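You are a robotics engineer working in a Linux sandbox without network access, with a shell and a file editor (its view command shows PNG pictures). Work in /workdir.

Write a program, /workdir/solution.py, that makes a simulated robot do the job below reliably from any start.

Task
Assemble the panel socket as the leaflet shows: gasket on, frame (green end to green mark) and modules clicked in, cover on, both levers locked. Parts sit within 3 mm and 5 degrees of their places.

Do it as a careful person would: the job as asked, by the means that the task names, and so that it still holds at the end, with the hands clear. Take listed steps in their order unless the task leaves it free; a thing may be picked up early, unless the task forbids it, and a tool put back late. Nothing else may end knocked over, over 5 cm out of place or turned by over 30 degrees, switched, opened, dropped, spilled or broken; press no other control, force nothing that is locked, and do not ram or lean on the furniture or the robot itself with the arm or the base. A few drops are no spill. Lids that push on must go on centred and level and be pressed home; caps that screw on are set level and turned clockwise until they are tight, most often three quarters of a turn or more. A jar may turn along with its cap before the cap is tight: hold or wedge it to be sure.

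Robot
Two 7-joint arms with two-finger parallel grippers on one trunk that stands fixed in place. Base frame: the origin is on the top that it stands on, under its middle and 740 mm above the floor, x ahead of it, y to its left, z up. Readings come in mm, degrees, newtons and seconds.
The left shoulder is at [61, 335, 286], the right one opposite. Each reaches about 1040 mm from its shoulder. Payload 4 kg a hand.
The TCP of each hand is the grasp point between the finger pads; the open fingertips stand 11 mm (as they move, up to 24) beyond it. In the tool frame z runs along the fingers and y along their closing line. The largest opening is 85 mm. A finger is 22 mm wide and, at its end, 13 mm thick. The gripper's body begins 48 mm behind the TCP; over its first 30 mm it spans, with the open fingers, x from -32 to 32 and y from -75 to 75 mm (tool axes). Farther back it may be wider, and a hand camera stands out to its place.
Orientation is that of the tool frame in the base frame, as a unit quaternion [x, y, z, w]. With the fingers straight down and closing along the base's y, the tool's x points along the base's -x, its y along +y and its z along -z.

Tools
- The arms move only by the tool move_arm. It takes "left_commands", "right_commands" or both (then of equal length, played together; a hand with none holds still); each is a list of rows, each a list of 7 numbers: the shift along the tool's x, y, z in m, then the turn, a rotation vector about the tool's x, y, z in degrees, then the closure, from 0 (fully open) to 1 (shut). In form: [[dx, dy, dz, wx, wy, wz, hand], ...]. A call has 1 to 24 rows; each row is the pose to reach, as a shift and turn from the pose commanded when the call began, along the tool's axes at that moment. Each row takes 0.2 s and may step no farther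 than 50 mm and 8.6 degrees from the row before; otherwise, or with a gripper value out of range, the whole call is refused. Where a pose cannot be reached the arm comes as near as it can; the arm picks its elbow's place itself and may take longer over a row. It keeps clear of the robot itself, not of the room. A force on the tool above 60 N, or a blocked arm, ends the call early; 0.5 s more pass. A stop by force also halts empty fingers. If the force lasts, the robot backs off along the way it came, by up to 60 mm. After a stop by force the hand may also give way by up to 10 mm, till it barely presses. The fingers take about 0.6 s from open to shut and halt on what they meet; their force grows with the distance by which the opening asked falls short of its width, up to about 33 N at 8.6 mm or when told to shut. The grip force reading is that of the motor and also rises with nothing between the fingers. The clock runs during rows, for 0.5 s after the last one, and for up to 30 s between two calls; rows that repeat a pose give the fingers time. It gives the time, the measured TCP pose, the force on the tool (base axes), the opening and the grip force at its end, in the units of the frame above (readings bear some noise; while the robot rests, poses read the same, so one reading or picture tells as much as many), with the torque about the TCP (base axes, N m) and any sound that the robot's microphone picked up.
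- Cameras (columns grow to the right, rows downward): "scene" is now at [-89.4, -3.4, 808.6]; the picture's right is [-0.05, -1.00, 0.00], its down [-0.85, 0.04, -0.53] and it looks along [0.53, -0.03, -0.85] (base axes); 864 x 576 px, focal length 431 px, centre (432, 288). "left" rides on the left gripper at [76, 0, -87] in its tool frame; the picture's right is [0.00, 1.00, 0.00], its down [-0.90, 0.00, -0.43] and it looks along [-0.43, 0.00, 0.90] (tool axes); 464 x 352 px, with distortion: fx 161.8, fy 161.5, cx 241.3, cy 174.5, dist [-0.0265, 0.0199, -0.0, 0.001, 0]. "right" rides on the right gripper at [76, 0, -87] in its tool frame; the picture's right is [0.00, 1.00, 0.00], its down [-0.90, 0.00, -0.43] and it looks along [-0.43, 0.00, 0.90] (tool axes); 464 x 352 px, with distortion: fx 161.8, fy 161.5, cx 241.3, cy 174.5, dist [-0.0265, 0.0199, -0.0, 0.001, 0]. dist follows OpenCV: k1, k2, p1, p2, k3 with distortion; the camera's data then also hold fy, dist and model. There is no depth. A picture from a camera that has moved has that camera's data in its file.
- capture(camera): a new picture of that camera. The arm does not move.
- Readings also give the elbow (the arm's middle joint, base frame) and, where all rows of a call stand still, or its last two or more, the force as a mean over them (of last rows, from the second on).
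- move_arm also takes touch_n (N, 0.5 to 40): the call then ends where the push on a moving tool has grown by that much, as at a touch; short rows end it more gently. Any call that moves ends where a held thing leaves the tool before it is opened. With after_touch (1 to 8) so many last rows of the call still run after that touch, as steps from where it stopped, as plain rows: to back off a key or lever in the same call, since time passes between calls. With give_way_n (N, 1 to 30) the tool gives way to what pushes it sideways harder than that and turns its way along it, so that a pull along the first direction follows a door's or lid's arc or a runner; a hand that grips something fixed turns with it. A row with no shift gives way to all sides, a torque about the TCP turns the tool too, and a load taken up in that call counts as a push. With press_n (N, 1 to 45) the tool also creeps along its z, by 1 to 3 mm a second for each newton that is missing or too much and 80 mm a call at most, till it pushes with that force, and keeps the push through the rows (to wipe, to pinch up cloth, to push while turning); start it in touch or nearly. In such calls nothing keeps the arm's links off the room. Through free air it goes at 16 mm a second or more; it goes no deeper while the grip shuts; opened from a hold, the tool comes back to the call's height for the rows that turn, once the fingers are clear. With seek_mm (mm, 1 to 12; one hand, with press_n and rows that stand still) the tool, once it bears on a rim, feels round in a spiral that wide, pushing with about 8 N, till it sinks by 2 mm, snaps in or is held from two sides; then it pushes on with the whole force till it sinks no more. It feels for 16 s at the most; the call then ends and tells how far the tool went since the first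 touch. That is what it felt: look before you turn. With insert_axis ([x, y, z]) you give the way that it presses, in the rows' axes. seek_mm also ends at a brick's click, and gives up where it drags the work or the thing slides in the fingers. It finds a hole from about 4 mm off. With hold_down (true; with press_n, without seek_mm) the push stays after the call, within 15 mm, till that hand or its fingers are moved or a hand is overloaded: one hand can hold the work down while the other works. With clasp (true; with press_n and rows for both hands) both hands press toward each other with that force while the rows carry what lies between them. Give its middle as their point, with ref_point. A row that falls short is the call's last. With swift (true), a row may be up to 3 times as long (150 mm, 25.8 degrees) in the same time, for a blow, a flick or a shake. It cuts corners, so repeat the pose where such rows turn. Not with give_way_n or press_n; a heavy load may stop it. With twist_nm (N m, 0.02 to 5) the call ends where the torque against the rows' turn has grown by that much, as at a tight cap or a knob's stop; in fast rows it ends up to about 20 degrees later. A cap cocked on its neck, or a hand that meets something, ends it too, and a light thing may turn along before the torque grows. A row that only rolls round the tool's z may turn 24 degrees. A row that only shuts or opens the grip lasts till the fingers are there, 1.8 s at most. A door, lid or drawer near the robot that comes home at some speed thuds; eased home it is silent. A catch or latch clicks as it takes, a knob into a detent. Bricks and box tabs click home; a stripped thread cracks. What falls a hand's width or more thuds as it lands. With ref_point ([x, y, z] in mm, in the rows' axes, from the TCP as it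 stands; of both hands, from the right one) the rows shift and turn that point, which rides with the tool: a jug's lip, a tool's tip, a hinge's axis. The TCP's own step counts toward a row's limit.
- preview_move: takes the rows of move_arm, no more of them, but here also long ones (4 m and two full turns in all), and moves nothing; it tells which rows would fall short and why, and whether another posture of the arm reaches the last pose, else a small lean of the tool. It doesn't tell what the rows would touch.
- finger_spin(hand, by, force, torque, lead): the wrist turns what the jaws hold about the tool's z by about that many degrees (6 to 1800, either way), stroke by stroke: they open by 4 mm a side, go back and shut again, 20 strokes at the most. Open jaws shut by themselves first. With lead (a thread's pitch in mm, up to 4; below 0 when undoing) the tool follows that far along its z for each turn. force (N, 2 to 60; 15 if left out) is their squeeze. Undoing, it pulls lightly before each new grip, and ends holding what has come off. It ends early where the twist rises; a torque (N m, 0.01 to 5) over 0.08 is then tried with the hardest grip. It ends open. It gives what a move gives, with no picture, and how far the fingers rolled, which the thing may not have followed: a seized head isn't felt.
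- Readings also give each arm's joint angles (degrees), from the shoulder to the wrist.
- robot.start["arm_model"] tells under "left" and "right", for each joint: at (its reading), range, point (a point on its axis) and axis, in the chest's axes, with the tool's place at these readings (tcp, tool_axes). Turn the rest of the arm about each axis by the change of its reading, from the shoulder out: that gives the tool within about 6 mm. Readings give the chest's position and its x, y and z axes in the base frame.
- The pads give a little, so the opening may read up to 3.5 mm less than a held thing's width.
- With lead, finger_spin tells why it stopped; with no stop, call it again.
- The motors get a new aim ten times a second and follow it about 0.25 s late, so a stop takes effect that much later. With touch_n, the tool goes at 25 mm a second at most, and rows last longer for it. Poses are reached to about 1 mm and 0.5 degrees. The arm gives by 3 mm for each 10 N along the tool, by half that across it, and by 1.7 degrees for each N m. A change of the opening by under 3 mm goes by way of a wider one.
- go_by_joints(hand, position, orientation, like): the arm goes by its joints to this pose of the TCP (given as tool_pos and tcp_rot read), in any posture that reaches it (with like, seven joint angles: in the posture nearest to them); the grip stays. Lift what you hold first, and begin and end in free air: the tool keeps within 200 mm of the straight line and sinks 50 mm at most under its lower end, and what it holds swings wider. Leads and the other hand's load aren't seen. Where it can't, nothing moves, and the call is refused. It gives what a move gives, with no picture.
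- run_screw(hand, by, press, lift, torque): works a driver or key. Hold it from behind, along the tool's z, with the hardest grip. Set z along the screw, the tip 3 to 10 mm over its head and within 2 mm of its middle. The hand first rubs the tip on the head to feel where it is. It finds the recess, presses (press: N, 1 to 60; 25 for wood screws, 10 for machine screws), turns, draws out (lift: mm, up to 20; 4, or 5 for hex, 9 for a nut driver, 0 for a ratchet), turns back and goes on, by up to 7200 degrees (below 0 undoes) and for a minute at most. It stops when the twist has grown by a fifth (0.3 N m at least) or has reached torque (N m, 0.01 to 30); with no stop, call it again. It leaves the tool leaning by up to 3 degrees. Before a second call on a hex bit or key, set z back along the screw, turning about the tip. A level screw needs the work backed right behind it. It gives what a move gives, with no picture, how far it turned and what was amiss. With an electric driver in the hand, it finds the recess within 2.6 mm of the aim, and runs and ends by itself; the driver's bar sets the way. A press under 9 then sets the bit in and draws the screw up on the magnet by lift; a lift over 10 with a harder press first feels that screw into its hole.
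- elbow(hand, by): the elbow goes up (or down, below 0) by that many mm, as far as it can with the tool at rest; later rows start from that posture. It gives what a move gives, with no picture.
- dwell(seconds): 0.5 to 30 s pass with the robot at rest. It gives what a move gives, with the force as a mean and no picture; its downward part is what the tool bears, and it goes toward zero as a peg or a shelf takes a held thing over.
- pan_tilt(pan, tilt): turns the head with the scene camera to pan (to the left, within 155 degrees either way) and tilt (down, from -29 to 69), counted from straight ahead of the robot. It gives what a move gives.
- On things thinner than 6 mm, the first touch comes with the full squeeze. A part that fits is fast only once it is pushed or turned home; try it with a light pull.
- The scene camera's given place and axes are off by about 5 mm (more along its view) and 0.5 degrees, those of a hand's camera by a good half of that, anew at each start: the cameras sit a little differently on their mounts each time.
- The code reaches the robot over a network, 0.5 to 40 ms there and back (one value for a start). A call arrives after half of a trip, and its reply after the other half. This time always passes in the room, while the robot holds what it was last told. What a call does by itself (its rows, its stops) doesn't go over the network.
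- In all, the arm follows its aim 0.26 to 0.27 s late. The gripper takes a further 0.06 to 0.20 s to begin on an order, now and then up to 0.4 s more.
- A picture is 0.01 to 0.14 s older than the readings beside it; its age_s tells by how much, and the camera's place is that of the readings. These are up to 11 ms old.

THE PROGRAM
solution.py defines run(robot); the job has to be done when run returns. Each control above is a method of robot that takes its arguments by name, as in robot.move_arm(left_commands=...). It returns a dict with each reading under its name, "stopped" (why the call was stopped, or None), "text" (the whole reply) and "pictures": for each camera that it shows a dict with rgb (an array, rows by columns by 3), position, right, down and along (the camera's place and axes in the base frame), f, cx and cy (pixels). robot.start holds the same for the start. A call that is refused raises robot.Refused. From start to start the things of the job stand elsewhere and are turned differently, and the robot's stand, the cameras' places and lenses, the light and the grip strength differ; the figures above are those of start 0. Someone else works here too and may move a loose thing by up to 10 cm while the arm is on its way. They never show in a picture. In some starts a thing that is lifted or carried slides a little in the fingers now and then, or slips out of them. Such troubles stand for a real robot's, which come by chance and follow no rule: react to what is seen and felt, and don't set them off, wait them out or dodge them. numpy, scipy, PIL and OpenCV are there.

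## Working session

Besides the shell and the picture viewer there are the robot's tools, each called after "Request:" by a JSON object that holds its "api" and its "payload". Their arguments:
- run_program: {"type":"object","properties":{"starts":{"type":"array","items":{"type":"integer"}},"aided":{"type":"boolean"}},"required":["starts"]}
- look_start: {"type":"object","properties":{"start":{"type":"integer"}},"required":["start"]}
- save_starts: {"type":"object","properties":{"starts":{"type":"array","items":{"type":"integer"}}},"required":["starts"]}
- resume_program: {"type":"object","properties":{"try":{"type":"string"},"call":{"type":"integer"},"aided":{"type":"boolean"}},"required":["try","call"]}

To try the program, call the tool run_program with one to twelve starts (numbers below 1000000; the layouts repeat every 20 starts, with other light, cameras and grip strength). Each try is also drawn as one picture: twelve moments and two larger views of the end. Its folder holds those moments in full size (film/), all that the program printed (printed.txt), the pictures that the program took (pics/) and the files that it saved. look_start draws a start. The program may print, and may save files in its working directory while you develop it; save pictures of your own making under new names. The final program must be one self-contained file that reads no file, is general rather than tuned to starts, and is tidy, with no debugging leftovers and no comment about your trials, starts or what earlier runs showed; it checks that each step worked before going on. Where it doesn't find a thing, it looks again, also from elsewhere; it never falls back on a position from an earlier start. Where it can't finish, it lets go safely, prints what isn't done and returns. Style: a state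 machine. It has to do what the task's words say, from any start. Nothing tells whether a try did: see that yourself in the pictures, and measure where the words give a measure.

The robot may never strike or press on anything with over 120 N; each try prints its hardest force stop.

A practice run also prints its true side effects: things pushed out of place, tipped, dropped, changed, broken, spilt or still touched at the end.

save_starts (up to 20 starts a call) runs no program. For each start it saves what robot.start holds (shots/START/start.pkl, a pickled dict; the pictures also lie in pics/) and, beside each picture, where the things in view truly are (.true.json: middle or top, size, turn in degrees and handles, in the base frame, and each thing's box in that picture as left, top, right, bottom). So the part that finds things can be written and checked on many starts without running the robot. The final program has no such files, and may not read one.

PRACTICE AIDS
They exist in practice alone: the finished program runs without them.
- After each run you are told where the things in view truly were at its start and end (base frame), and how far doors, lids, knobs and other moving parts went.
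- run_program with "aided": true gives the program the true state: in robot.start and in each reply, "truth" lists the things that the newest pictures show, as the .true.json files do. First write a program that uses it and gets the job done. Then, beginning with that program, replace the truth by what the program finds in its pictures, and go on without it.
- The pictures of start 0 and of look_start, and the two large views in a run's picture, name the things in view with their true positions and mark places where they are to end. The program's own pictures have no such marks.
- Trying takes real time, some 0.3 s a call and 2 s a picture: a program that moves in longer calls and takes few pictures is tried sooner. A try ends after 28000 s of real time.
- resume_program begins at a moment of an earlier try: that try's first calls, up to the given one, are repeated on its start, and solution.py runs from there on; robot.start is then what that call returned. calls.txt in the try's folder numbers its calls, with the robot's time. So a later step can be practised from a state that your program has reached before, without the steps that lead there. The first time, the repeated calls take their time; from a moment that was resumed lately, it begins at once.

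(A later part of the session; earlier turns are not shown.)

View /workdir/runs/002_start1/pics/000_scene.png

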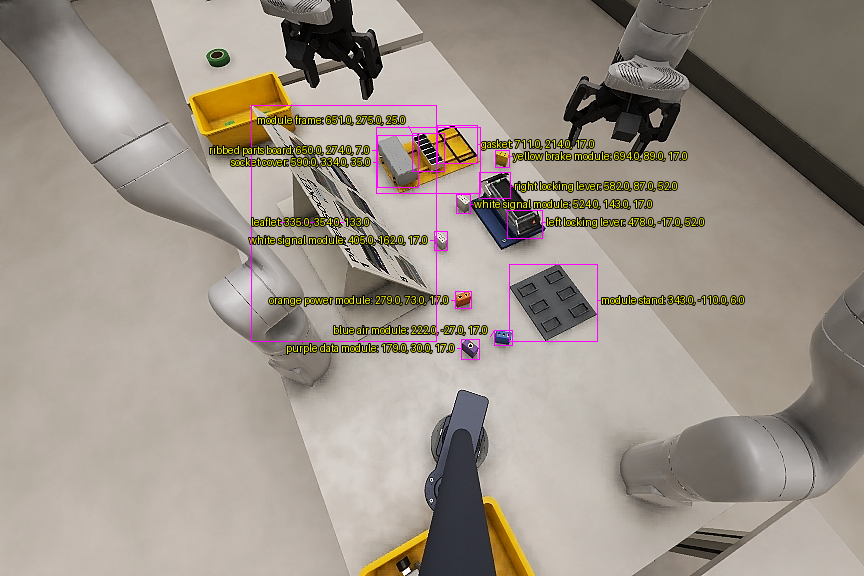

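```bash
cd /workdir; mkdir -p dev; cat > dev/ov.py <<'E'
import pickle,json,numpy as np,cv2
for g in range(5):
    ims=[]
    for s in range(g*4,g*4+4):
        d=pickle.load(open(f'shots/{s}/start.pkl','rb'))
        im=d['pictures']['scene']['rgb'][:,:,::-1].copy()
        cv2.putText(im,str(s),(10,30),0,1,(0,0,255),2)
        ims.append(im)
    cv2.imwrite(f'dev/ov{g}.png',np.vstack([np.hstack(ims[:2]),np.hstack(ims[2:])]))
for s in range(20):
    T={}
    print('---',s)
    seen=set()
    for c in ['scene','left','right']:
        for t in json.load(open(f'shots/{s}/pics/000_{c}.true.json'))['things']:
            k=(t['name'],tuple(t['centre']))
            if k in seen: continue
            seen.add(k)
            print('  ',c[0],t['name'],t['centre'],t.get('size'),t.get('yaw'),t.get('tilt'),t.get('foot_top_z'),t.get('pivot',''),t.get('axis',''),t.get('now',''))
E
python3 dev/ov.py
```

```text
--- 0
   s gasket [708.0, 126.0, 17.0] [124.0, 52.0, 5.0] 70.0 0 [14.0, 19.0]   
   s socket cover [589.0, 178.0, 31.0] [124.0, 64.0, 41.0] 150.0 9 [4.0, 58.0]   
   s module frame [412.0, 131.0, 11.0] [112.0, 37.0, 22.0] 118.0 0 [0.0, 22.0]   
   s orange power module [319.0, -18.0, 17.0] [15.0, 30.0, 34.0] -146.0 0 [0.0, 34.0]   
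   s white signal module [375.0, -233.0, 17.0] [15.0, 30.0, 34.0] -140.0 0 [0.0, 34.0]   
   s blue air module [247.0, 36.0, 17.0] [15.0, 30.0, 34.0] -89.0 0 [0.0, 34.0]   
   s white signal module [504.0, 56.0, 17.0] [15.0, 30.0, 34.0] 135.0 0 [0.0, 34.0]   
   s purple data module [440.0, -167.0, 17.0] [15.0, 30.0, 34.0] -130.0 0 [0.0, 34.0]   
   s yellow brake module [157.0, -214.0, 17.0] [15.0, 30.0, 34.0] -170.0 0 [0.0, 34.0]   
   s left locking lever [408.0, -87.0, 52.0] None None None None [431.0, -64.0, 52.0] [0.71, -0.71, 0.0] 45.0
   s leaflet [224.0, 242.0, 133.0] [420.0, 193.0, 265.0] 48.0 0 [0.0, 265.0]   
   s module stand [272.0, -180.0, 6.0] [140.0, 130.0, 12.0] 45.0 0 [0.0, 12.0]   
   s right locking lever [511.0, 16.0, 52.0] None None None None [488.0, -7.0, 52.0] [-0.71, 0.71, 0.0] 45.0
--- 1
   s gasket [711.0, 214.0, 17.0] [124.0, 52.0, 5.0] 45.0 0 [14.0, 19.0]   
   s socket cover [590.0, 334.0, 35.0] [124.0, 64.0, 41.0] 45.0 0 [14.0, 55.0]   
   s module frame [651.0, 275.0, 25.0] [112.0, 37.0, 22.0] 45.0 0 [14.0, 36.0]   
   s orange power module [279.0, 73.0, 17.0] [15.0, 30.0, 34.0] -141.0 0 [0.0, 34.0]   
   s white signal module [524.0, 143.0, 17.0] [15.0, 30.0, 34.0] -31.0 0 [0.0, 34.0]   
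   s blue air module [222.0, -27.0, 17.0] [15.0, 30.0, 34.0] 8.0 0 [0.0, 34.0]   
   s white signal module [405.0, 162.0, 17.0] [15.0, 30.0, 34.0] 147.0 0 [0.0, 34.0]   
   s purple data module [179.0, 30.0, 17.0] [15.0, 30.0, 34.0] 155.0 0 [0.0, 34.0]   
   s yellow brake module [694.0, 89.0, 17.0] [15.0, 30.0, 34.0] -8.0 0 [0.0, 34.0]   
   s leaflet [335.0, 354.0, 133.0] [420.0, 193.0, 265.0] 51.0 0 [0.0, 265.0]   
   s left locking lever [478.0, -17.0, 52.0] None None None None [502.0, 7.0, 52.0] [0.71, -0.71, 0.0] 45.0
   s module stand [343.0, -110.0, 6.0] [140.0, 130.0, 12.0] 45.0 0 [0.0, 12.0]   
   s right locking lever [582.0, 87.0, 52.0] None None None None [559.0, 64.0, 52.0] [-0.71, 0.71, 0.0] 45.0
   s ribbed parts board [650.0, 274.0, 7.0] [144.0, 230.0, 14.0] 45.0 0 [0.0, 14.0]   
--- 2
   s gasket [261.0, 237.0, 17.0] [124.0, 52.0, 5.0] 143.0 0 [14.0, 19.0]   
   s socket cover [117.0, 159.0, 30.0] [124.0, 64.0, 41.0] 7.0 9 [-1.0, 61.0]   
   s module frame [401.0, 245.0, 11.0] [112.0, 37.0, 22.0] -70.0 0 [0.0, 22.0]   
   s orange power module [650.0, 3.0, 17.0] [15.0, 30.0, 34.0] -169.0 0 [0.0, 34.0]   
   s white signal module [400.0, -37.0, 17.0] [15.0, 30.0, 34.0] -158.0 0 [0.0, 34.0]   
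   s blue air module [484.0, -169.0, 17.0] [15.0, 30.0, 34.0] 34.0 0 [0.0, 34.0]   
   s white signal module [372.0, 12.0, 17.0] [15.0, 30.0, 34.0] -116.0 0 [0.0, 34.0]   
   s purple data module [579.0, 48.0, 17.0] [15.0, 30.0, 34.0] -56.0 0 [0.0, 34.0]   
   s yellow brake module [733.0, -88.0, 17.0] [15.0, 30.0, 34.0] -41.0 0 [0.0, 34.0]   
   s right locking lever [408.0, 87.0, 52.0] None None None None [431.0, 64.0, 52.0] [-0.71, -0.71, 0.0] 45.0
   s leaflet [272.0, -271.0, 133.0] [420.0, 193.0, 265.0] 143.0 0 [0.0, 265.0]   
   s left locking lever [511.0, -17.0, 52.0] None None None None [488.0, 7.0, 52.0] [0.71, 0.71, 0.0] 45.0
   s ribbed parts board [210.0, 169.0, 7.0] [144.0, 230.0, 14.0] 143.0 0 [0.0, 14.0]   
   s module stand [605.0, -152.0, 6.0] [140.0, 130.0, 12.0] 135.0 0 [0.0, 12.0]   
--- 3
   s gasket [340.0, 247.0, 17.0] [124.0, 52.0, 5.0] 119.0 0 [14.0, 19.0]   
   s socket cover [128.0, 241.0, 23.0] [124.0, 64.0, 41.0] 22.0 5 [0.0, 47.0]   
   s module frame [419.0, -64.0, 18.0] [112.0, 37.0, 22.0] 89.0 8 [0.0, 36.0]   
   s orange power module [473.0, -132.0, 17.0] [15.0, 30.0, 34.0] 114.0 0 [0.0, 34.0]   
   s white signal module [566.0, -1.0, 7.0] [15.0, 30.0, 34.0] 118.0 90 [0.0, 15.0]   
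   s blue air module [575.0, 65.0, 17.0] [15.0, 30.0, 34.0] -129.0 0 [0.0, 34.0]   
   s white signal module [538.0, 93.0, 17.0] [15.0, 30.0, 34.0] -29.0 0 [0.0, 34.0]   
   s purple data module [453.0, -188.0, 17.0] [15.0, 30.0, 34.0] -120.0 0 [0.0, 34.0]   
   s yellow brake module [522.0, -239.0, 17.0] [15.0, 30.0, 34.0] -154.0 0 [0.0, 34.0]   
   s leaflet [259.0, -216.0, 133.0] [420.0, 193.0, 265.0] 144.0 0 [0.0, 265.0]   
   s right locking lever [408.0, 87.0, 52.0] None None None None [431.0, 64.0, 52.0] [-0.71, -0.71, 0.0] 45.0
   s left locking lever [511.0, -17.0, 52.0] None None None None [488.0, 7.0, 52.0] [0.71, 0.71, 0.0] 45.0
   s module stand [605.0, -152.0, 6.0] [140.0, 130.0, 12.0] 135.0 0 [0.0, 12.0]   
   s ribbed parts board [266.0, 205.0, 7.0] [144.0, 230.0, 14.0] 119.0 0 [0.0, 14.0]   
--- 4
   s gasket [214.0, 196.0, 17.0] [124.0, 52.0, 5.0] 139.0 0 [14.0, 19.0]   
   s socket cover [70.0, 162.0, 24.0] [124.0, 64.0, 41.0] 62.0 6 [-1.0, 49.0]   
   s module frame [331.0, 259.0, 11.0] [112.0, 37.0, 22.0] -45.0 0 [0.0, 22.0]   
   s orange power module [449.0, 80.0, 17.0] [15.0, 30.0, 34.0] 44.0 0 [0.0, 34.0]   
   s white signal module [375.0, -66.0, 17.0] [15.0, 30.0, 34.0] -51.0 0 [0.0, 34.0]   
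   s blue air module [321.0, -95.0, 17.0] [15.0, 30.0, 34.0] 65.0 0 [0.0, 34.0]   
   s white signal module [640.0, -72.0, 17.0] [15.0, 30.0, 34.0] -20.0 0 [0.0, 34.0]   
   s purple data module [422.0, -96.0, 17.0] [15.0, 30.0, 34.0] 43.0 0 [0.0, 34.0]   
   s yellow brake module [518.0, -276.0, 17.0] [15.0, 30.0, 34.0] 143.0 0 [0.0, 34.0]   
   s right locking lever [337.0, 87.0, 52.0] None None None None [361.0, 64.0, 52.0] [-0.71, -0.71, 0.0] 45.0
   s leaflet [269.0, -262.0, 133.0] [420.0, 193.0, 265.0] 128.0 0 [0.0, 265.0]   
   s module stand [534.0, -152.0, 6.0] [140.0, 130.0, 12.0] 135.0 0 [0.0, 12.0]   
   s left locking lever [441.0, -17.0, 52.0] None None None None [417.0, 7.0, 52.0] [0.71, 0.71, 0.0] 45.0
   s ribbed parts board [157.0, 132.0, 7.0] [144.0, 230.0, 14.0] 139.0 0 [0.0, 14.0]   
--- 5
   s gasket [374.0, 171.0, 17.0] [124.0, 52.0, 5.0] 134.0 0 [14.0, 19.0]   
   s socket cover [259.0, 146.0, 31.0] [124.0, 64.0, 41.0] 113.0 9 [0.0, 63.0]   
   s module frame [366.0, -103.0, 11.0] [112.0, 37.0, 22.0] -99.0 0 [0.0, 22.0]   
   s orange power module [595.0, -151.0, 17.0] [15.0, 30.0, 34.0] -172.0 0 [0.0, 34.0]   
   s white signal module [632.0, -118.0, 17.0] [15.0, 30.0, 34.0] 179.0 0 [0.0, 34.0]   
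   s blue air module [535.0, -207.0, 17.0] [15.0, 30.0, 34.0] 105.0 0 [0.0, 34.0]   
   s white signal module [575.0, -315.0, 17.0] [15.0, 30.0, 34.0] -117.0 0 [0.0, 34.0]   
   s purple data module [666.0, -17.0, 17.0] [15.0, 30.0, 34.0] -103.0 0 [0.0, 34.0]   
   s yellow brake module [480.0, -298.0, 17.0] [15.0, 30.0, 34.0] 166.0 0 [0.0, 34.0]   
   s leaflet [321.0, -328.0, 133.0] [420.0, 193.0, 265.0] 133.0 0 [0.0, 265.0]   
   s right locking lever [478.0, 16.0, 52.0] None None None None [502.0, -7.0, 52.0] [-0.71, -0.71, 0.0] 45.0
   s ribbed parts board [313.0, 112.0, 7.0] [144.0, 230.0, 14.0] 134.0 0 [0.0, 14.0]   
   s left locking lever [582.0, -87.0, 52.0] None None None None [559.0, -64.0, 52.0] [0.71, 0.71, 0.0] 45.0
   s module stand [675.0, -223.0, 6.0] [140.0, 130.0, 12.0] 135.0 0 [0.0, 12.0]   
--- 6
   s gasket [326.0, 190.0, 17.0] [124.0, 52.0, 5.0] 129.0 0 [14.0, 19.0]   
   s socket cover [241.0, 35.0, 31.0] [124.0, 64.0, 41.0] -85.0 9 [0.0, 62.0]   
   s module frame [351.0, -54.0, 11.0] [112.0, 37.0, 22.0] -50.0 0 [0.0, 22.0]   
   s orange power module [698.0, -237.0, 17.0] [15.0, 30.0, 34.0] -146.0 0 [0.0, 34.0]   
   s white signal module [629.0, -27.0, 17.0] [15.0, 30.0, 34.0] 70.0 0 [0.0, 34.0]   
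   s blue air module [486.0, 128.0, 17.0] [15.0, 30.0, 34.0] -173.0 0 [0.0, 34.0]   
   s white signal module [602.0, -288.0, 17.0] [15.0, 30.0, 34.0] -102.0 0 [0.0, 34.0]   
   s purple data module [562.0, 86.0, 17.0] [15.0, 30.0, 34.0] 180.0 0 [0.0, 34.0]   
   s yellow brake module [463.0, -94.0, 17.0] [15.0, 30.0, 34.0] 83.0 0 [0.0, 34.0]   
   s leaflet [269.0, -264.0, 133.0] [420.0, 193.0, 265.0] 135.0 0 [0.0, 265.0]   
   s right locking lever [408.0, 87.0, 52.0] None None None None [431.0, 64.0, 52.0] [-0.71, -0.71, 0.0] 45.0
   s left locking lever [511.0, -16.0, 52.0] None None None None [488.0, 7.0, 52.0] [0.71, 0.71, 0.0] 45.0
   s module stand [605.0, -152.0, 6.0] [140.0, 130.0, 12.0] 135.0 0 [0.0, 12.0]   
   s ribbed parts board [261.0, 136.0, 7.0] [144.0, 230.0, 14.0] 129.0 0 [0.0, 14.0]   
--- 7
   s gasket [423.0, 155.0, 17.0] [124.0, 52.0, 5.0] 121.0 0 [14.0, 19.0]   
   s socket cover [411.0, -62.0, 28.0] [124.0, 64.0, 41.0] -110.0 19 [-2.0, 58.0]   
   s module frame [355.0, 135.0, 25.0] [112.0, 37.0, 22.0] -71.0 0 [14.0, 36.0]   
   s orange power module [770.0, -336.0, 17.0] [15.0, 30.0, 34.0] 96.0 0 [0.0, 34.0]   
   s white signal module [591.0, 14.0, 17.0] [15.0, 30.0, 34.0] 59.0 0 [0.0, 34.0]   
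   s blue air module [629.0, -170.0, 23.0] [15.0, 30.0, 34.0] -125.0 0 [6.0, 40.0]   
   s white signal module [479.0, -150.0, 17.0] [15.0, 30.0, 34.0] -98.0 0 [0.0, 34.0]   
   s purple data module [367.0, -185.0, 17.0] [15.0, 30.0, 34.0] -78.0 0 [0.0, 34.0]   
   s yellow brake module [551.0, -270.0, 17.0] [15.0, 30.0, 34.0] 47.0 0 [0.0, 34.0]   
   s leaflet [274.0, -294.0, 133.0] [420.0, 193.0, 265.0] 133.0 0 [0.0, 265.0]   
   s left locking lever [582.0, -87.0, 52.0] None None None None [559.0, -64.0, 52.0] [0.71, 0.71, 0.0] 45.0
   s right locking lever [478.0, 16.0, 52.0] None None None None [502.0, -7.0, 52.0] [-0.71, -0.71, 0.0] 45.0
   s ribbed parts board [351.0, 111.0, 7.0] [144.0, 230.0, 14.0] 121.0 0 [0.0, 14.0]   
   s module stand [646.0, -197.0, 6.0] [140.0, 130.0, 12.0] 129.0 0 [0.0, 12.0]   
--- 8
   s gasket [467.0, 130.0, 17.0] [124.0, 52.0, 5.0] 117.0 0 [14.0, 19.0]   
   s socket cover [281.0, 42.0, 27.0] [124.0, 64.0, 41.0] -56.0 17 [-2.0, 56.0]   
   s module frame [432.0, 8.0, 26.0] [112.0, 37.0, 22.0] 93.0 16 [6.0, 45.0]   
   s orange power module [800.0, -273.0, 17.0] [15.0, 30.0, 34.0] 115.0 0 [0.0, 34.0]   
   s white signal module [501.0, -110.0, 17.0] [15.0, 30.0, 34.0] 36.0 0 [0.0, 34.0]   
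   s blue air module [483.0, -159.0, 17.0] [15.0, 30.0, 34.0] 41.0 0 [0.0, 34.0]   
   s white signal module [624.0, 6.0, 17.0] [15.0, 30.0, 34.0] -97.0 0 [0.0, 34.0]   
   s purple data module [397.0, -138.0, 17.0] [15.0, 30.0, 34.0] 29.0 0 [0.0, 34.0]   
   s yellow brake module [665.0, -87.0, 17.0] [15.0, 30.0, 34.0] -162.0 0 [0.0, 34.0]   
   s leaflet [253.0, -249.0, 133.0] [420.0, 193.0, 265.0] 136.0 0 [0.0, 265.0]   
   s left locking lever [582.0, -87.0, 52.0] None None None None [559.0, -64.0, 52.0] [0.71, 0.71, 0.0] 45.0
   s right locking lever [478.0, 16.0, 52.0] None None None None [502.0, -7.0, 52.0] [-0.71, -0.71, 0.0] 45.0
   s ribbed parts board [391.0, 92.0, 7.0] [144.0, 230.0, 14.0] 117.0 0 [0.0, 14.0]   
   s module stand [675.0, -223.0, 6.0] [140.0, 130.0, 12.0] 135.0 0 [0.0, 12.0]   
--- 9
   s gasket [287.0, 188.0, 17.0] [124.0, 52.0, 5.0] 135.0 0 [14.0, 19.0]   
   s socket cover [113.0, 116.0, 30.0] [124.0, 64.0, 41.0] 147.0 8 [0.0, 60.0]   
   s module frame [559.0, 55.0, 11.0] [112.0, 37.0, 22.0] 134.0 0 [0.0, 22.0]   
   s orange power module [560.0, -271.0, 17.0] [15.0, 30.0, 34.0] -132.0 0 [0.0, 34.0]   
   s white signal module [525.0, -31.0, 17.0] [15.0, 30.0, 34.0] -12.0 0 [0.0, 34.0]   
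   s blue air module [455.0, -181.0, 17.0] [15.0, 30.0, 34.0] -64.0 0 [0.0, 34.0]   
   s white signal module [326.0, 54.0, 17.0] [15.0, 30.0, 34.0] -113.0 0 [0.0, 34.0]   
   s purple data module [316.0, -89.0, 17.0] [15.0, 30.0, 34.0] 100.0 0 [0.0, 34.0]   
   s yellow brake module [412.0, -82.0, 17.0] [15.0, 30.0, 34.0] 88.0 0 [0.0, 34.0]   
   s left locking lever [511.0, -17.0, 52.0] None None None None [488.0, 7.0, 52.0] [0.71, 0.71, 0.0] 45.0
   s module stand [605.0, -152.0, 6.0] [140.0, 130.0, 12.0] 135.0 0 [0.0, 12.0]   
   s right locking lever [408.0, 87.0, 52.0] None None None None [431.0, 64.0, 52.0] [-0.71, -0.71, 0.0] 45.0
   s leaflet [228.0, -247.0, 133.0] [420.0, 193.0, 265.0] 131.0 0 [0.0, 265.0]   
   s ribbed parts board [227.0, 128.0, 7.0] [144.0, 230.0, 14.0] 135.0 0 [0.0, 14.0]   
--- 10
   s gasket [711.0, 138.0, 17.0] [124.0, 52.0, 5.0] 67.0 0 [14.0, 19.0]   
   s socket cover [522.0, 90.0, 21.0] [124.0, 64.0, 41.0] 176.0 0 [0.0, 41.0]   
   s module frame [668.0, 266.0, 14.0] [112.0, 37.0, 22.0] -157.0 4 [0.0, 28.0]   
   s orange power module [345.0, 39.0, 17.0] [15.0, 30.0, 34.0] 108.0 0 [0.0, 34.0]   
   s white signal module [292.0, -41.0, 17.0] [15.0, 30.0, 34.0] 32.0 0 [0.0, 34.0]   
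   s blue air module [151.0, 12.0, 17.0] [15.0, 30.0, 34.0] 33.0 0 [0.0, 34.0]   
   s white signal module [584.0, -66.0, 17.0] [15.0, 30.0, 34.0] -86.0 0 [0.0, 34.0]   
   s purple data module [373.0, -157.0, 20.0] [15.0, 30.0, 34.0] 112.0 14 [0.0, 40.0]   
   s yellow brake module [235.0, -304.0, 17.0] [15.0, 30.0, 34.0] 41.0 0 [0.0, 34.0]   
   s leaflet [317.0, 264.0, 133.0] [420.0, 193.0, 265.0] 56.0 0 [0.0, 265.0]   
   s left locking lever [408.0, -87.0, 52.0] None None None None [431.0, -64.0, 52.0] [0.71, -0.71, 0.0] 45.0
   s right locking lever [511.0, 16.0, 52.0] None None None None [488.0, -7.0, 52.0] [-0.71, 0.71, 0.0] 45.0
   s module stand [265.0, -168.0, 6.0] [140.0, 130.0, 12.0] 45.0 0 [0.0, 12.0]   
   s ribbed parts board [632.0, 171.0, 7.0] [144.0, 230.0, 14.0] 67.0 0 [0.0, 14.0]   
--- 11
   s gasket [272.0, 256.0, 17.0] [124.0, 52.0, 5.0] 145.0 0 [14.0, 19.0]   
   s socket cover [303.0, -8.0, 21.0] [124.0, 64.0, 41.0] 81.0 0 [0.0, 41.0]   
   s module frame [455.0, 168.0, 18.0] [112.0, 37.0, 22.0] -122.0 14 [0.0, 36.0]   
   s orange power module [401.0, -108.0, 17.0] [15.0, 30.0, 34.0] -23.0 0 [0.0, 34.0]   
   s white signal module [585.0, 1.0, 17.0] [15.0, 30.0, 34.0] 11.0 0 [0.0, 34.0]   
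   s blue air module [466.0, -131.0, 17.0] [15.0, 30.0, 34.0] 32.0 0 [0.0, 34.0]   
   s white signal module [663.0, -56.0, 17.0] [15.0, 30.0, 34.0] -31.0 0 [0.0, 34.0]   
   s purple data module [502.0, -97.0, 17.0] [15.0, 30.0, 34.0] 103.0 0 [0.0, 34.0]   
   s yellow brake module [514.0, -313.0, 17.0] [15.0, 30.0, 34.0] 86.0 0 [0.0, 34.0]   
   s right locking lever [408.0, 87.0, 52.0] None None None None [431.0, 64.0, 52.0] [-0.71, -0.71, 0.0] 45.0
   s leaflet [285.0, -305.0, 133.0] [420.0, 193.0, 265.0] 133.0 0 [0.0, 265.0]   
   s left locking lever [511.0, -16.0, 52.0] None None None None [488.0, 7.0, 52.0] [0.71, 0.71, 0.0] 45.0
   s ribbed parts board [223.0, 186.0, 7.0] [144.0, 230.0, 14.0] 145.0 0 [0.0, 14.0]   
   s module stand [605.0, -152.0, 6.0] [140.0, 130.0, 12.0] 135.0 0 [0.0, 12.0]   
--- 12
   s gasket [720.0, 114.0, 17.0] [124.0, 52.0, 5.0] 39.0 0 [14.0, 19.0]   
   s socket cover [640.0, 339.0, 23.0] [124.0, 64.0, 41.0] 15.0 6 [-1.0, 47.0]   
   s module frame [668.0, 181.0, 25.0] [112.0, 37.0, 22.0] 39.0 0 [14.0, 36.0]   
   s orange power module [259.0, -25.0, 17.0] [15.0, 30.0, 34.0] -64.0 0 [0.0, 34.0]   
   s white signal module [466.0, 189.0, 17.0] [15.0, 30.0, 34.0] 128.0 0 [0.0, 34.0]   
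   s blue air module [396.0, -225.0, 17.0] [15.0, 30.0, 34.0] -148.0 0 [0.0, 34.0]   
   s white signal module [231.0, -87.0, 17.0] [15.0, 30.0, 34.0] -164.0 0 [0.0, 34.0]   
   s purple data module [416.0, -32.0, 17.0] [15.0, 30.0, 34.0] -126.0 0 [0.0, 34.0]   
   s yellow brake module [489.0, 111.0, 17.0] [15.0, 30.0, 34.0] 177.0 0 [0.0, 34.0]   
   s leaflet [319.0, 321.0, 133.0] [420.0, 193.0, 265.0] 50.0 0 [0.0, 265.0]   
   s left locking lever [478.0, -17.0, 52.0] None None None None [502.0, 7.0, 52.0] [0.71, -0.71, 0.0] 45.0
   s module stand [343.0, -110.0, 6.0] [140.0, 130.0, 12.0] 45.0 0 [0.0, 12.0]   
   s right locking lever [582.0, 87.0, 52.0] None None None None [559.0, 64.0, 52.0] [-0.71, 0.71, 0.0] 45.0
   s ribbed parts board [667.0, 180.0, 7.0] [144.0, 230.0, 14.0] 39.0 0 [0.0, 14.0]   
--- 13
   s gasket [388.0, 202.0, 17.0] [124.0, 52.0, 5.0] 127.0 0 [14.0, 19.0]   
   s socket cover [439.0, -69.0, 28.0] [124.0, 64.0, 41.0] -75.0 19 [-2.0, 58.0]   
   s module frame [257.0, 169.0, 21.0] [112.0, 37.0, 22.0] -142.0 19 [5.0, 38.0]   
   s orange power module [524.0, -197.0, 17.0] [15.0, 30.0, 34.0] -45.0 0 [0.0, 34.0]   
   s white signal module [424.0, 60.0, 17.0] [15.0, 30.0, 34.0] -80.0 0 [0.0, 34.0]   
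   s blue air module [657.0, -13.0, 17.0] [15.0, 30.0, 34.0] -147.0 0 [0.0, 34.0]   
   s white signal module [743.0, -335.0, 17.0] [15.0, 30.0, 34.0] 31.0 0 [0.0, 34.0]   
   s purple data module [584.0, -150.0, 17.0] [15.0, 30.0, 34.0] -167.0 0 [0.0, 34.0]   
   s yellow brake module [622.0, -355.0, 17.0] [15.0, 30.0, 34.0] -33.0 0 [0.0, 34.0]   
   s right locking lever [478.0, 16.0, 52.0] None None None None [502.0, -7.0, 52.0] [-0.71, -0.71, 0.0] 44.2
   s leaflet [338.0, -293.0, 133.0] [420.0, 193.0, 265.0] 143.0 0 [0.0, 265.0]   
   s ribbed parts board [320.0, 151.0, 7.0] [144.0, 230.0, 14.0] 127.0 0 [0.0, 14.0]   
   s left locking lever [582.0, -87.0, 52.0] None None None None [559.0, -64.0, 52.0] [0.71, 0.71, 0.0] 45.0
--- 14
   s gasket [376.0, 149.0, 17.0] [124.0, 52.0, 5.0] 139.0 0 [14.0, 19.0]   
   s socket cover [249.0, 78.0, 33.0] [124.0, 64.0, 41.0] -82.0 12 [-1.0, 67.0]   
   s module frame [433.0, -51.0, 18.0] [112.0, 37.0, 22.0] -66.0 28 [0.0, 36.0]   
   s orange power module [358.0, -123.0, 17.0] [15.0, 30.0, 34.0] -144.0 0 [0.0, 34.0]   
   s white signal module [496.0, -190.0, 17.0] [15.0, 30.0, 34.0] 140.0 0 [0.0, 34.0]   
   s blue air module [519.0, -238.0, 17.0] [15.0, 30.0, 34.0] -172.0 0 [0.0, 34.0]   
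   s white signal module [522.0, -139.0, 17.0] [15.0, 30.0, 34.0] 104.0 0 [0.0, 34.0]   
   s purple data module [603.0, -108.0, 17.0] [15.0, 30.0, 34.0] -80.0 0 [0.0, 34.0]   
   s yellow brake module [578.0, -159.0, 17.0] [15.0, 30.0, 34.0] -143.0 0 [0.0, 34.0]   
   s leaflet [219.0, -209.0, 133.0] [420.0, 193.0, 265.0] 130.0 0 [0.0, 265.0]   
   s right locking lever [478.0, 16.0, 52.0] None None None None [502.0, -7.0, 52.0] [-0.71, -0.71, 0.0] 45.0
   s ribbed parts board [320.0, 85.0, 7.0] [144.0, 230.0, 14.0] 139.0 0 [0.0, 14.0]   
   s left locking lever [582.0, -87.0, 52.0] None None None None [559.0, -64.0, 52.0] [0.71, 0.71, 0.0] 45.0
   s module stand [675.0, -223.0, 6.0] [140.0, 130.0, 12.0] 135.0 0 [0.0, 12.0]   
--- 15
   s gasket [334.0, 163.0, 17.0] [124.0, 52.0, 5.0] 143.0 0 [14.0, 19.0]   
   s socket cover [276.0, -1.0, 33.0] [124.0, 64.0, 41.0] -31.0 11 [0.0, 65.0]   
   s module frame [187.0, 110.0, 15.0] [112.0, 37.0, 22.0] -108.0 6 [0.0, 29.0]   
   s orange power module [805.0, -190.0, 17.0] [15.0, 30.0, 34.0] 105.0 0 [0.0, 34.0]   
   s white signal module [405.0, -32.0, 17.0] [15.0, 30.0, 34.0] 51.0 0 [0.0, 34.0]   
   s blue air module [616.0, -181.0, 7.0] [15.0, 30.0, 34.0] 97.0 90 [0.0, 15.0]   
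   s white signal module [552.0, -196.0, 17.0] [15.0, 30.0, 34.0] -39.0 0 [0.0, 34.0]   
   s purple data module [625.0, -109.0, 17.0] [15.0, 30.0, 34.0] -31.0 0 [0.0, 34.0]   
   s yellow brake module [502.0, -180.0, 17.0] [15.0, 30.0, 34.0] -117.0 0 [0.0, 34.0]   
   s leaflet [243.0, -258.0, 133.0] [420.0, 193.0, 265.0] 132.0 0 [0.0, 265.0]   
   s left locking lever [582.0, -87.0, 52.0] None None None None [559.0, -64.0, 52.0] [0.71, 0.71, 0.0] 45.0
   s right locking lever [478.0, 16.0, 52.0] None None None None [502.0, -7.0, 52.0] [-0.71, -0.71, 0.0] 45.0
   s module stand [667.0, -258.0, 6.0] [140.0, 130.0, 12.0] 116.0 0 [0.0, 12.0]   
   s ribbed parts board [283.0, 95.0, 7.0] [144.0, 230.0, 14.0] 143.0 0 [0.0, 14.0]   
--- 16
   s gasket [381.0, 133.0, 17.0] [124.0, 52.0, 5.0] 133.0 0 [14.0, 19.0]   
   s socket cover [453.0, -60.0, 27.0] [124.0, 64.0, 41.0] 126.0 16 [-2.0, 56.0]   
   s module frame [282.0, 119.0, 22.0] [112.0, 37.0, 22.0] -23.0 11 [0.0, 44.0]   
   s orange power module [446.0, -225.0, 17.0] [15.0, 30.0, 34.0] 30.0 0 [0.0, 34.0]   
   s white signal module [550.0, -154.0, 17.0] [15.0, 30.0, 34.0] -52.0 0 [0.0, 34.0]   
   s blue air module [761.0, -299.0, 17.0] [15.0, 30.0, 34.0] -96.0 0 [0.0, 34.0]   
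   s white signal module [546.0, 100.0, 17.0] [15.0, 30.0, 34.0] 54.0 0 [0.0, 34.0]   
   s purple data module [412.0, -190.0, 17.0] [15.0, 30.0, 34.0] -70.0 0 [0.0, 34.0]   
   s yellow brake module [705.0, -112.0, 17.0] [15.0, 30.0, 34.0] 7.0 0 [0.0, 34.0]   
   s leaflet [305.0, -314.0, 133.0] [420.0, 193.0, 265.0] 135.0 0 [0.0, 265.0]   
   s left locking lever [582.0, -87.0, 52.0] None None None None [559.0, -64.0, 52.0] [0.71, 0.71, 0.0] 45.0
   s right locking lever [478.0, 16.0, 52.0] None None None None [502.0, -7.0, 52.0] [-0.71, -0.71, 0.0] 45.0
   s module stand [675.0, -223.0, 6.0] [140.0, 130.0, 12.0] 135.0 0 [0.0, 12.0]   
   s ribbed parts board [319.0, 75.0, 7.0] [144.0, 230.0, 14.0] 133.0 0 [0.0, 14.0]   
--- 17
   s gasket [357.0, 193.0, 17.0] [124.0, 52.0, 5.0] 137.0 0 [14.0, 19.0]   
   s socket cover [382.0, -37.0, 21.0] [124.0, 64.0, 41.0] -110.0 0 [0.0, 41.0]   
   s module frame [266.0, 173.0, 23.0] [112.0, 37.0, 22.0] 150.0 12 [-1.0, 46.0]   
   s orange power module [545.0, -386.0, 17.0] [15.0, 30.0, 34.0] -66.0 0 [0.0, 34.0]   
   s white signal module [658.0, -28.0, 17.0] [15.0, 30.0, 34.0] 30.0 0 [0.0, 34.0]   
   s blue air module [733.0, -324.0, 17.0] [15.0, 30.0, 34.0] 53.0 0 [0.0, 34.0]   
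   s white signal module [598.0, 21.0, 17.0] [15.0, 30.0, 34.0] -24.0 0 [0.0, 34.0]   
   s purple data module [534.0, -292.0, 17.0] [15.0, 30.0, 34.0] 117.0 0 [0.0, 34.0]   
   s yellow brake module [438.0, -148.0, 17.0] [15.0, 30.0, 34.0] -176.0 0 [0.0, 34.0]   
   s right locking lever [478.0, 16.0, 52.0] None None None None [502.0, -7.0, 52.0] [-0.71, -0.71, 0.0] 45.0
   s ribbed parts board [299.0, 131.0, 7.0] [144.0, 230.0, 14.0] 137.0 0 [0.0, 14.0]   
   s leaflet [222.0, -239.0, 133.0] [420.0, 193.0, 265.0] 134.0 0 [0.0, 265.0]   
   s left locking lever [582.0, -87.0, 52.0] None None None None [559.0, -64.0, 52.0] [0.71, 0.71, 0.0] 45.0
   s module stand [675.0, -223.0, 6.0] [140.0, 130.0, 12.0] 135.0 0 [0.0, 12.0]   
--- 18
   s gasket [278.0, 213.0, 17.0] [124.0, 52.0, 5.0] 141.0 0 [14.0, 19.0]   
   s socket cover [298.0, -6.0, 21.0] [124.0, 64.0, 41.0] 14.0 0 [0.0, 41.0]   
   s module frame [172.0, 115.0, 22.0] [112.0, 37.0, 22.0] -121.0 15 [5.0, 40.0]   
   s orange power module [361.0, -74.0, 17.0] [15.0, 30.0, 34.0] 114.0 0 [0.0, 34.0]   
   s white signal module [753.0, -202.0, 17.0] [15.0, 30.0, 34.0] 118.0 0 [0.0, 34.0]   
   s blue air module [361.0, -129.0, 17.0] [15.0, 30.0, 34.0] 128.0 0 [0.0, 34.0]   
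   s white signal module [461.0, -76.0, 17.0] [15.0, 30.0, 34.0] 133.0 0 [0.0, 34.0]   
   s purple data module [517.0, -78.0, 17.0] [15.0, 30.0, 34.0] -148.0 0 [0.0, 34.0]   
   s yellow brake module [553.0, -22.0, 17.0] [15.0, 30.0, 34.0] 40.0 0 [0.0, 34.0]   
   s right locking lever [408.0, 87.0, 52.0] None None None None [431.0, 64.0, 52.0] [-0.71, -0.71, 0.0] 45.0
   s leaflet [227.0, -240.0, 133.0] [420.0, 193.0, 265.0] 132.0 0 [0.0, 265.0]   
   s module stand [605.0, -152.0, 6.0] [140.0, 130.0, 12.0] 135.0 0 [0.0, 12.0]   
   s left locking lever [511.0, -17.0, 52.0] None None None None [488.0, 7.0, 52.0] [0.71, 0.71, 0.0] 45.0
   s ribbed parts board [224.0, 147.0, 7.0] [144.0, 230.0, 14.0] 141.0 0 [0.0, 14.0]   
--- 19
   s gasket [626.0, 316.0, 17.0] [124.0, 52.0, 5.0] 14.0 0 [14.0, 19.0]   
   s socket cover [568.0, 480.0, 35.0] [124.0, 64.0, 41.0] -152.0 0 [14.0, 55.0]   
   s module frame [607.0, 399.0, 25.0] [112.0, 37.0, 22.0] 14.0 0 [14.0, 36.0]   
   s orange power module [304.0, 213.0, 17.0] [15.0, 30.0, 34.0] -51.0 0 [0.0, 34.0]   
   s white signal module [197.0, -55.0, 17.0] [15.0, 30.0, 34.0] -59.0 0 [0.0, 34.0]   
   s blue air module [382.0, 113.0, 17.0] [15.0, 30.0, 34.0] 147.0 0 [0.0, 34.0]   
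   s white signal module [272.0, 256.0, 17.0] [15.0, 30.0, 34.0] -159.0 0 [0.0, 34.0]   
   s purple data module [397.0, 22.0, 17.0] [15.0, 30.0, 34.0] 172.0 0 [0.0, 34.0]   
   s yellow brake module [563.0, 221.0, 17.0] [15.0, 30.0, 34.0] -9.0 0 [0.0, 34.0]   
   s leaflet [287.0, 519.0, 133.0] [420.0, 193.0, 265.0] 32.0 0 [0.0, 265.0]   
   s left locking lever [408.0, 125.0, 52.0] None None None None [431.0, 148.0, 52.0] [0.71, -0.71, 0.0] 45.0
   s module stand [272.0, 32.0, 6.0] [140.0, 130.0, 12.0] 45.0 0 [0.0, 12.0]   
   s right locking lever [512.0, 229.0, 52.0] None None None None [488.0, 205.0, 52.0] [-0.71, 0.71, 0.0] 45.0
   s ribbed parts board [606.0, 399.0, 7.0] [144.0, 230.0, 14.0] 14.0 0 [0.0, 14.0]   
   s terminal block [569.0, 869.0, 13.0] [46.0, 24.0, 19.0] 40.0 0 [4.0, 23.0]   
   s bench bin [538.0, 905.0, 43.0] [150.0, 220.0, 85.0] 45.0 0 [0.0, 85.0]   
```

View /workdir/dev/ov0.png

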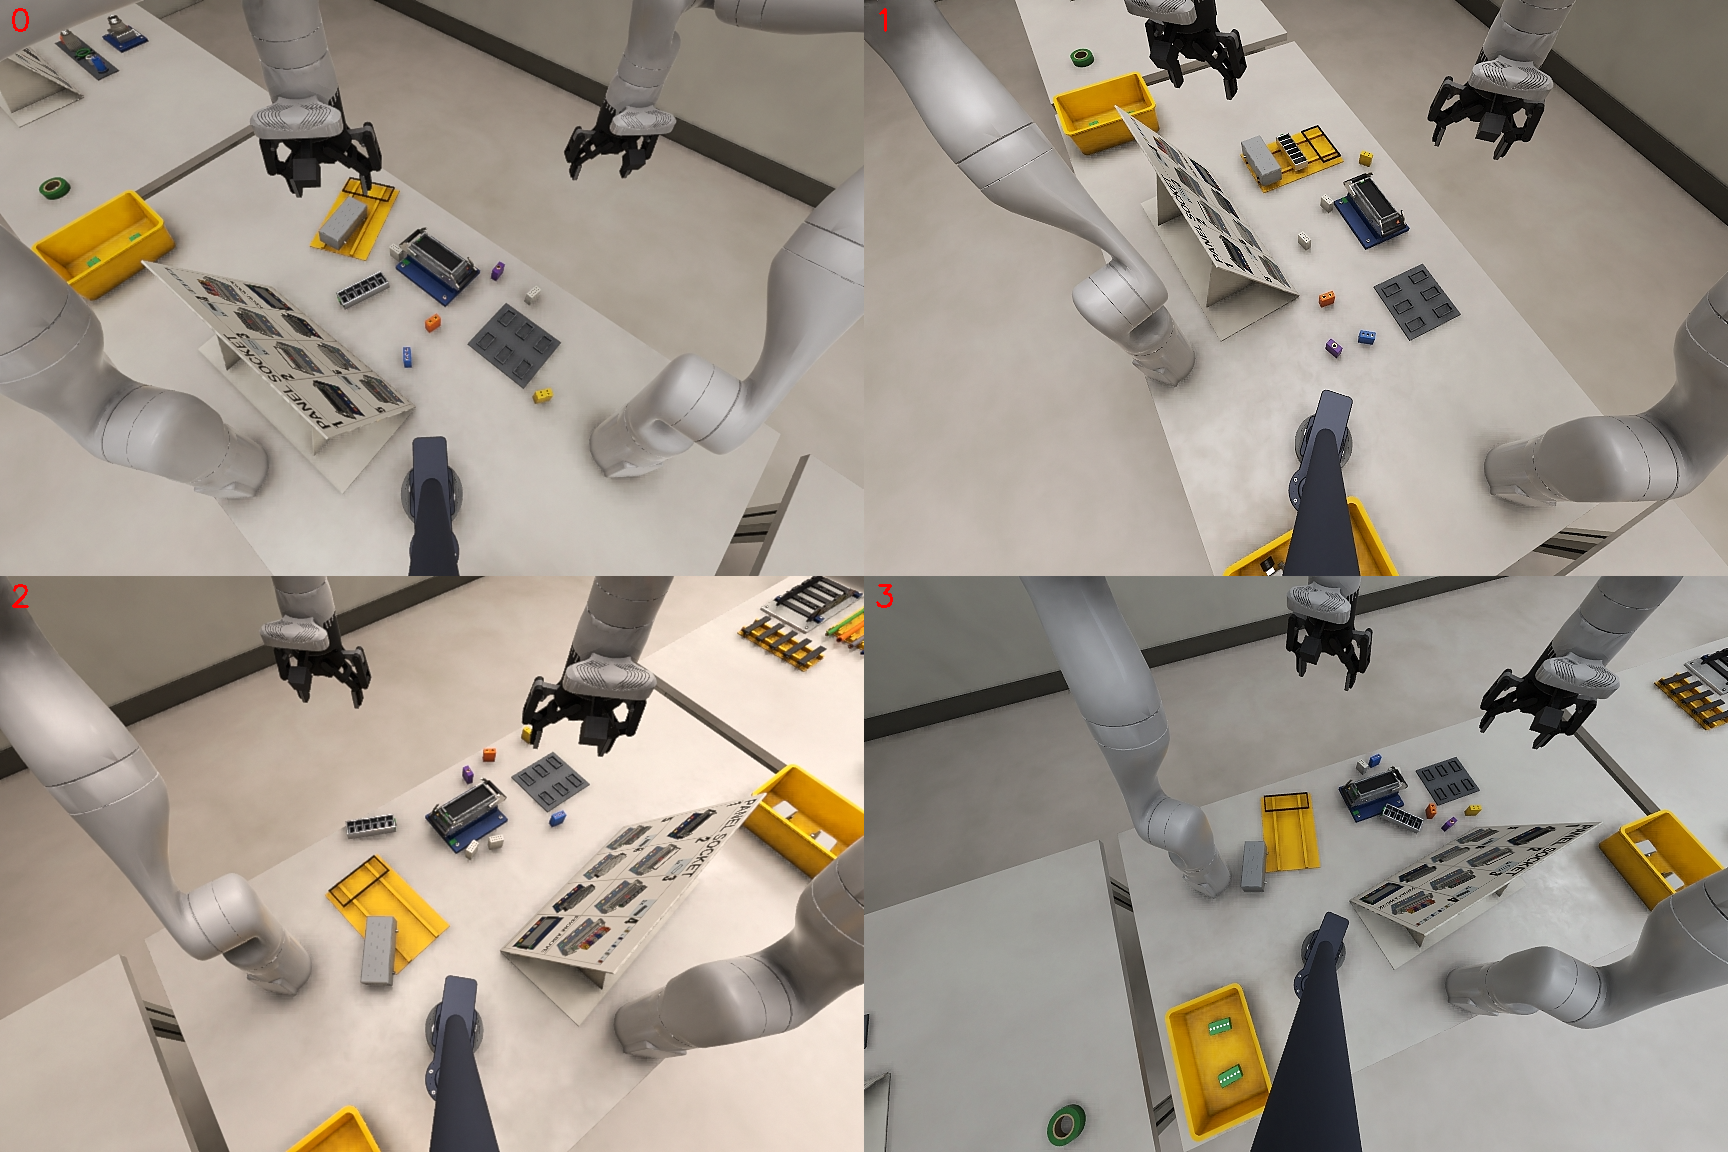

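View /workdir/dev/ov3.png

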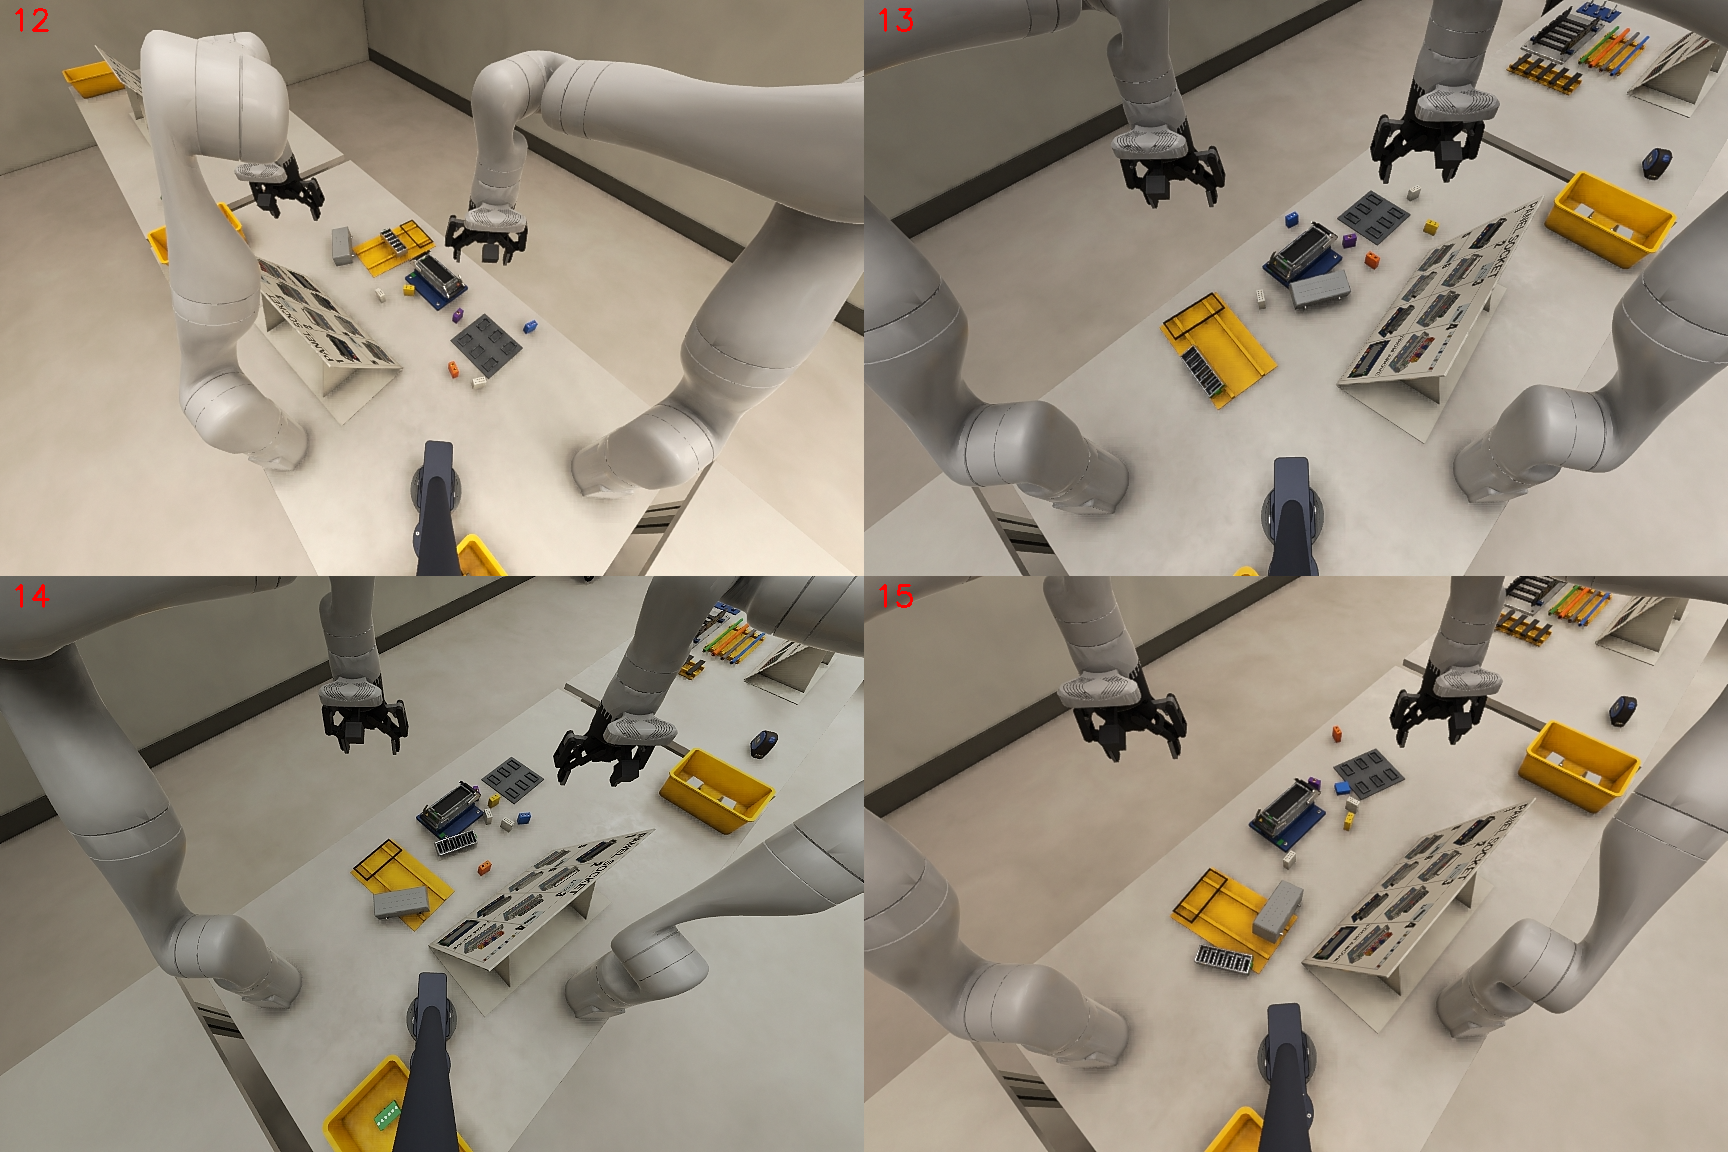

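```bash
cd /workdir; cat > dev/lib0.py <<'E'
import numpy as np, cv2, pickle, time
from scipy.spatial.transform import Rotation as Rot
def unit(v):
    v=np.asarray(v,float); return v/np.linalg.norm(v)
def Rz(d): return Rot.from_euler('z',d,degrees=True).as_matrix()
DOWN=np.diag([-1.,1,-1])
CAMP=np.array([76.,0,-87]); 
CAMR=np.array([[0,1,0],[-0.9022,0,-0.4312],[-0.4312,0,0.9022]]).T
class Arm:
    def __init__(s,robot,side):
        s.r=robot; s.side=side; s.last=robot.start
        s.p=np.array(robot.start[side+'_tool_pos'],float); s.R=Rot.from_quat(robot.start[side+'_tcp_rot']).as_matrix(); s.g=0.
        s.g=float(np.clip(1-robot.start[side+'_width']/85,0,1))
    def meas(s):
        return np.array(s.last[s.side+'_tool_pos'],float),Rot.from_quat(s.last[s.side+'_tcp_rot']).as_matrix()
    def go(s,p=None,R=None,g=None,step=45,rstep=8,hold=0,**kw):
        p=s.p if p is None else np.asarray(p,float); R=s.R if R is None else R; g=s.g if g is None else g
        rv=Rot.from_matrix(s.R.T@R).as_rotvec(degrees=True); d=p-s.p
        n=max(1,int(np.ceil(max(np.linalg.norm(d)/step,np.linalg.norm(rv)/rstep))))
        P0,R0=s.p,s.R
        poses=[(P0+d*k/n,R0@Rot.from_rotvec(rv*k/n,degrees=True).as_matrix()) for k in range(1,n+1)]
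        poses+=[poses[-1]]*hold
        for i in range(0,len(poses),24):
            rows=[[*(s.R.T@(q-s.p)/1000),*Rot.from_matrix(s.R.T@Q).as_rotvec(degrees=True),g] for q,Q in poses[i:i+24]]
            rows=[[float(x) for x in r] for r in rows]
            s.last=s.r.move_arm(**{s.side+'_commands':rows},**kw)
            s.p,s.R=poses[i:i+24][-1]; s.g=g
            if s.last['stopped']:
                s.p,s.R=s.meas(); break
        return s.last
    def joints(s,p,R,**kw):
        s.last=s.r.go_by_joints(hand=s.side,position=[float(x) for x in p],orientation=[float(x) for x in Rot.from_matrix(R).as_quat()],**kw)
        s.p,s.R=np.array(p,float),R
        return s.last
    def cap(s):
        return s.r.capture(camera=s.side)['pictures'][s.side]
def cam_pose(pos,along,down):
    a=unit(along); d=unit(np.asarray(down,float)-a*np.dot(a,down)); r=np.cross(d,a)
    R=np.stack([r,d,a],1)@CAMR.T
    return np.asarray(pos,float)-R@CAMP,R
E
cat > dev/e1.py <<'E'
def run(robot):
    A=Arm(robot,'right')
    c=np.array([224,242,133.]); u=np.array([np.cos(np.radians(48)),np.sin(np.radians(48)),0]); f=np.array([u[1],-u[0],0])
    t=np.radians(35)
    n=f*np.cos(t)+np.array([0,0,np.sin(t)]); up=-f*np.sin(t)+np.array([0,0,np.cos(t)])
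    L=Arm(robot,'left')
    L.go([450,450,450])
    r=A.go([450,-100,330]); print(r['text']); print(r.keys(), r['pictures'].keys())
    p,R=cam_pose(c+n*260+up*40,-n,-up)
    print(p,R)
    rv=Rot.from_matrix(A.R.T@R).as_rotvec(degrees=True)
    print(robot.preview_move(right_commands=[[*(A.R.T@(p-A.p)/1000),*rv,0]])['text'])
    r=A.joints(p,R); print(r['text'])
    r=robot.capture(camera='right'); print(r['text'],r.keys())
    r=robot.capture(camera='scene')
E
cat dev/lib0.py dev/e1.py > solution.py
```

```text
(no output)
```

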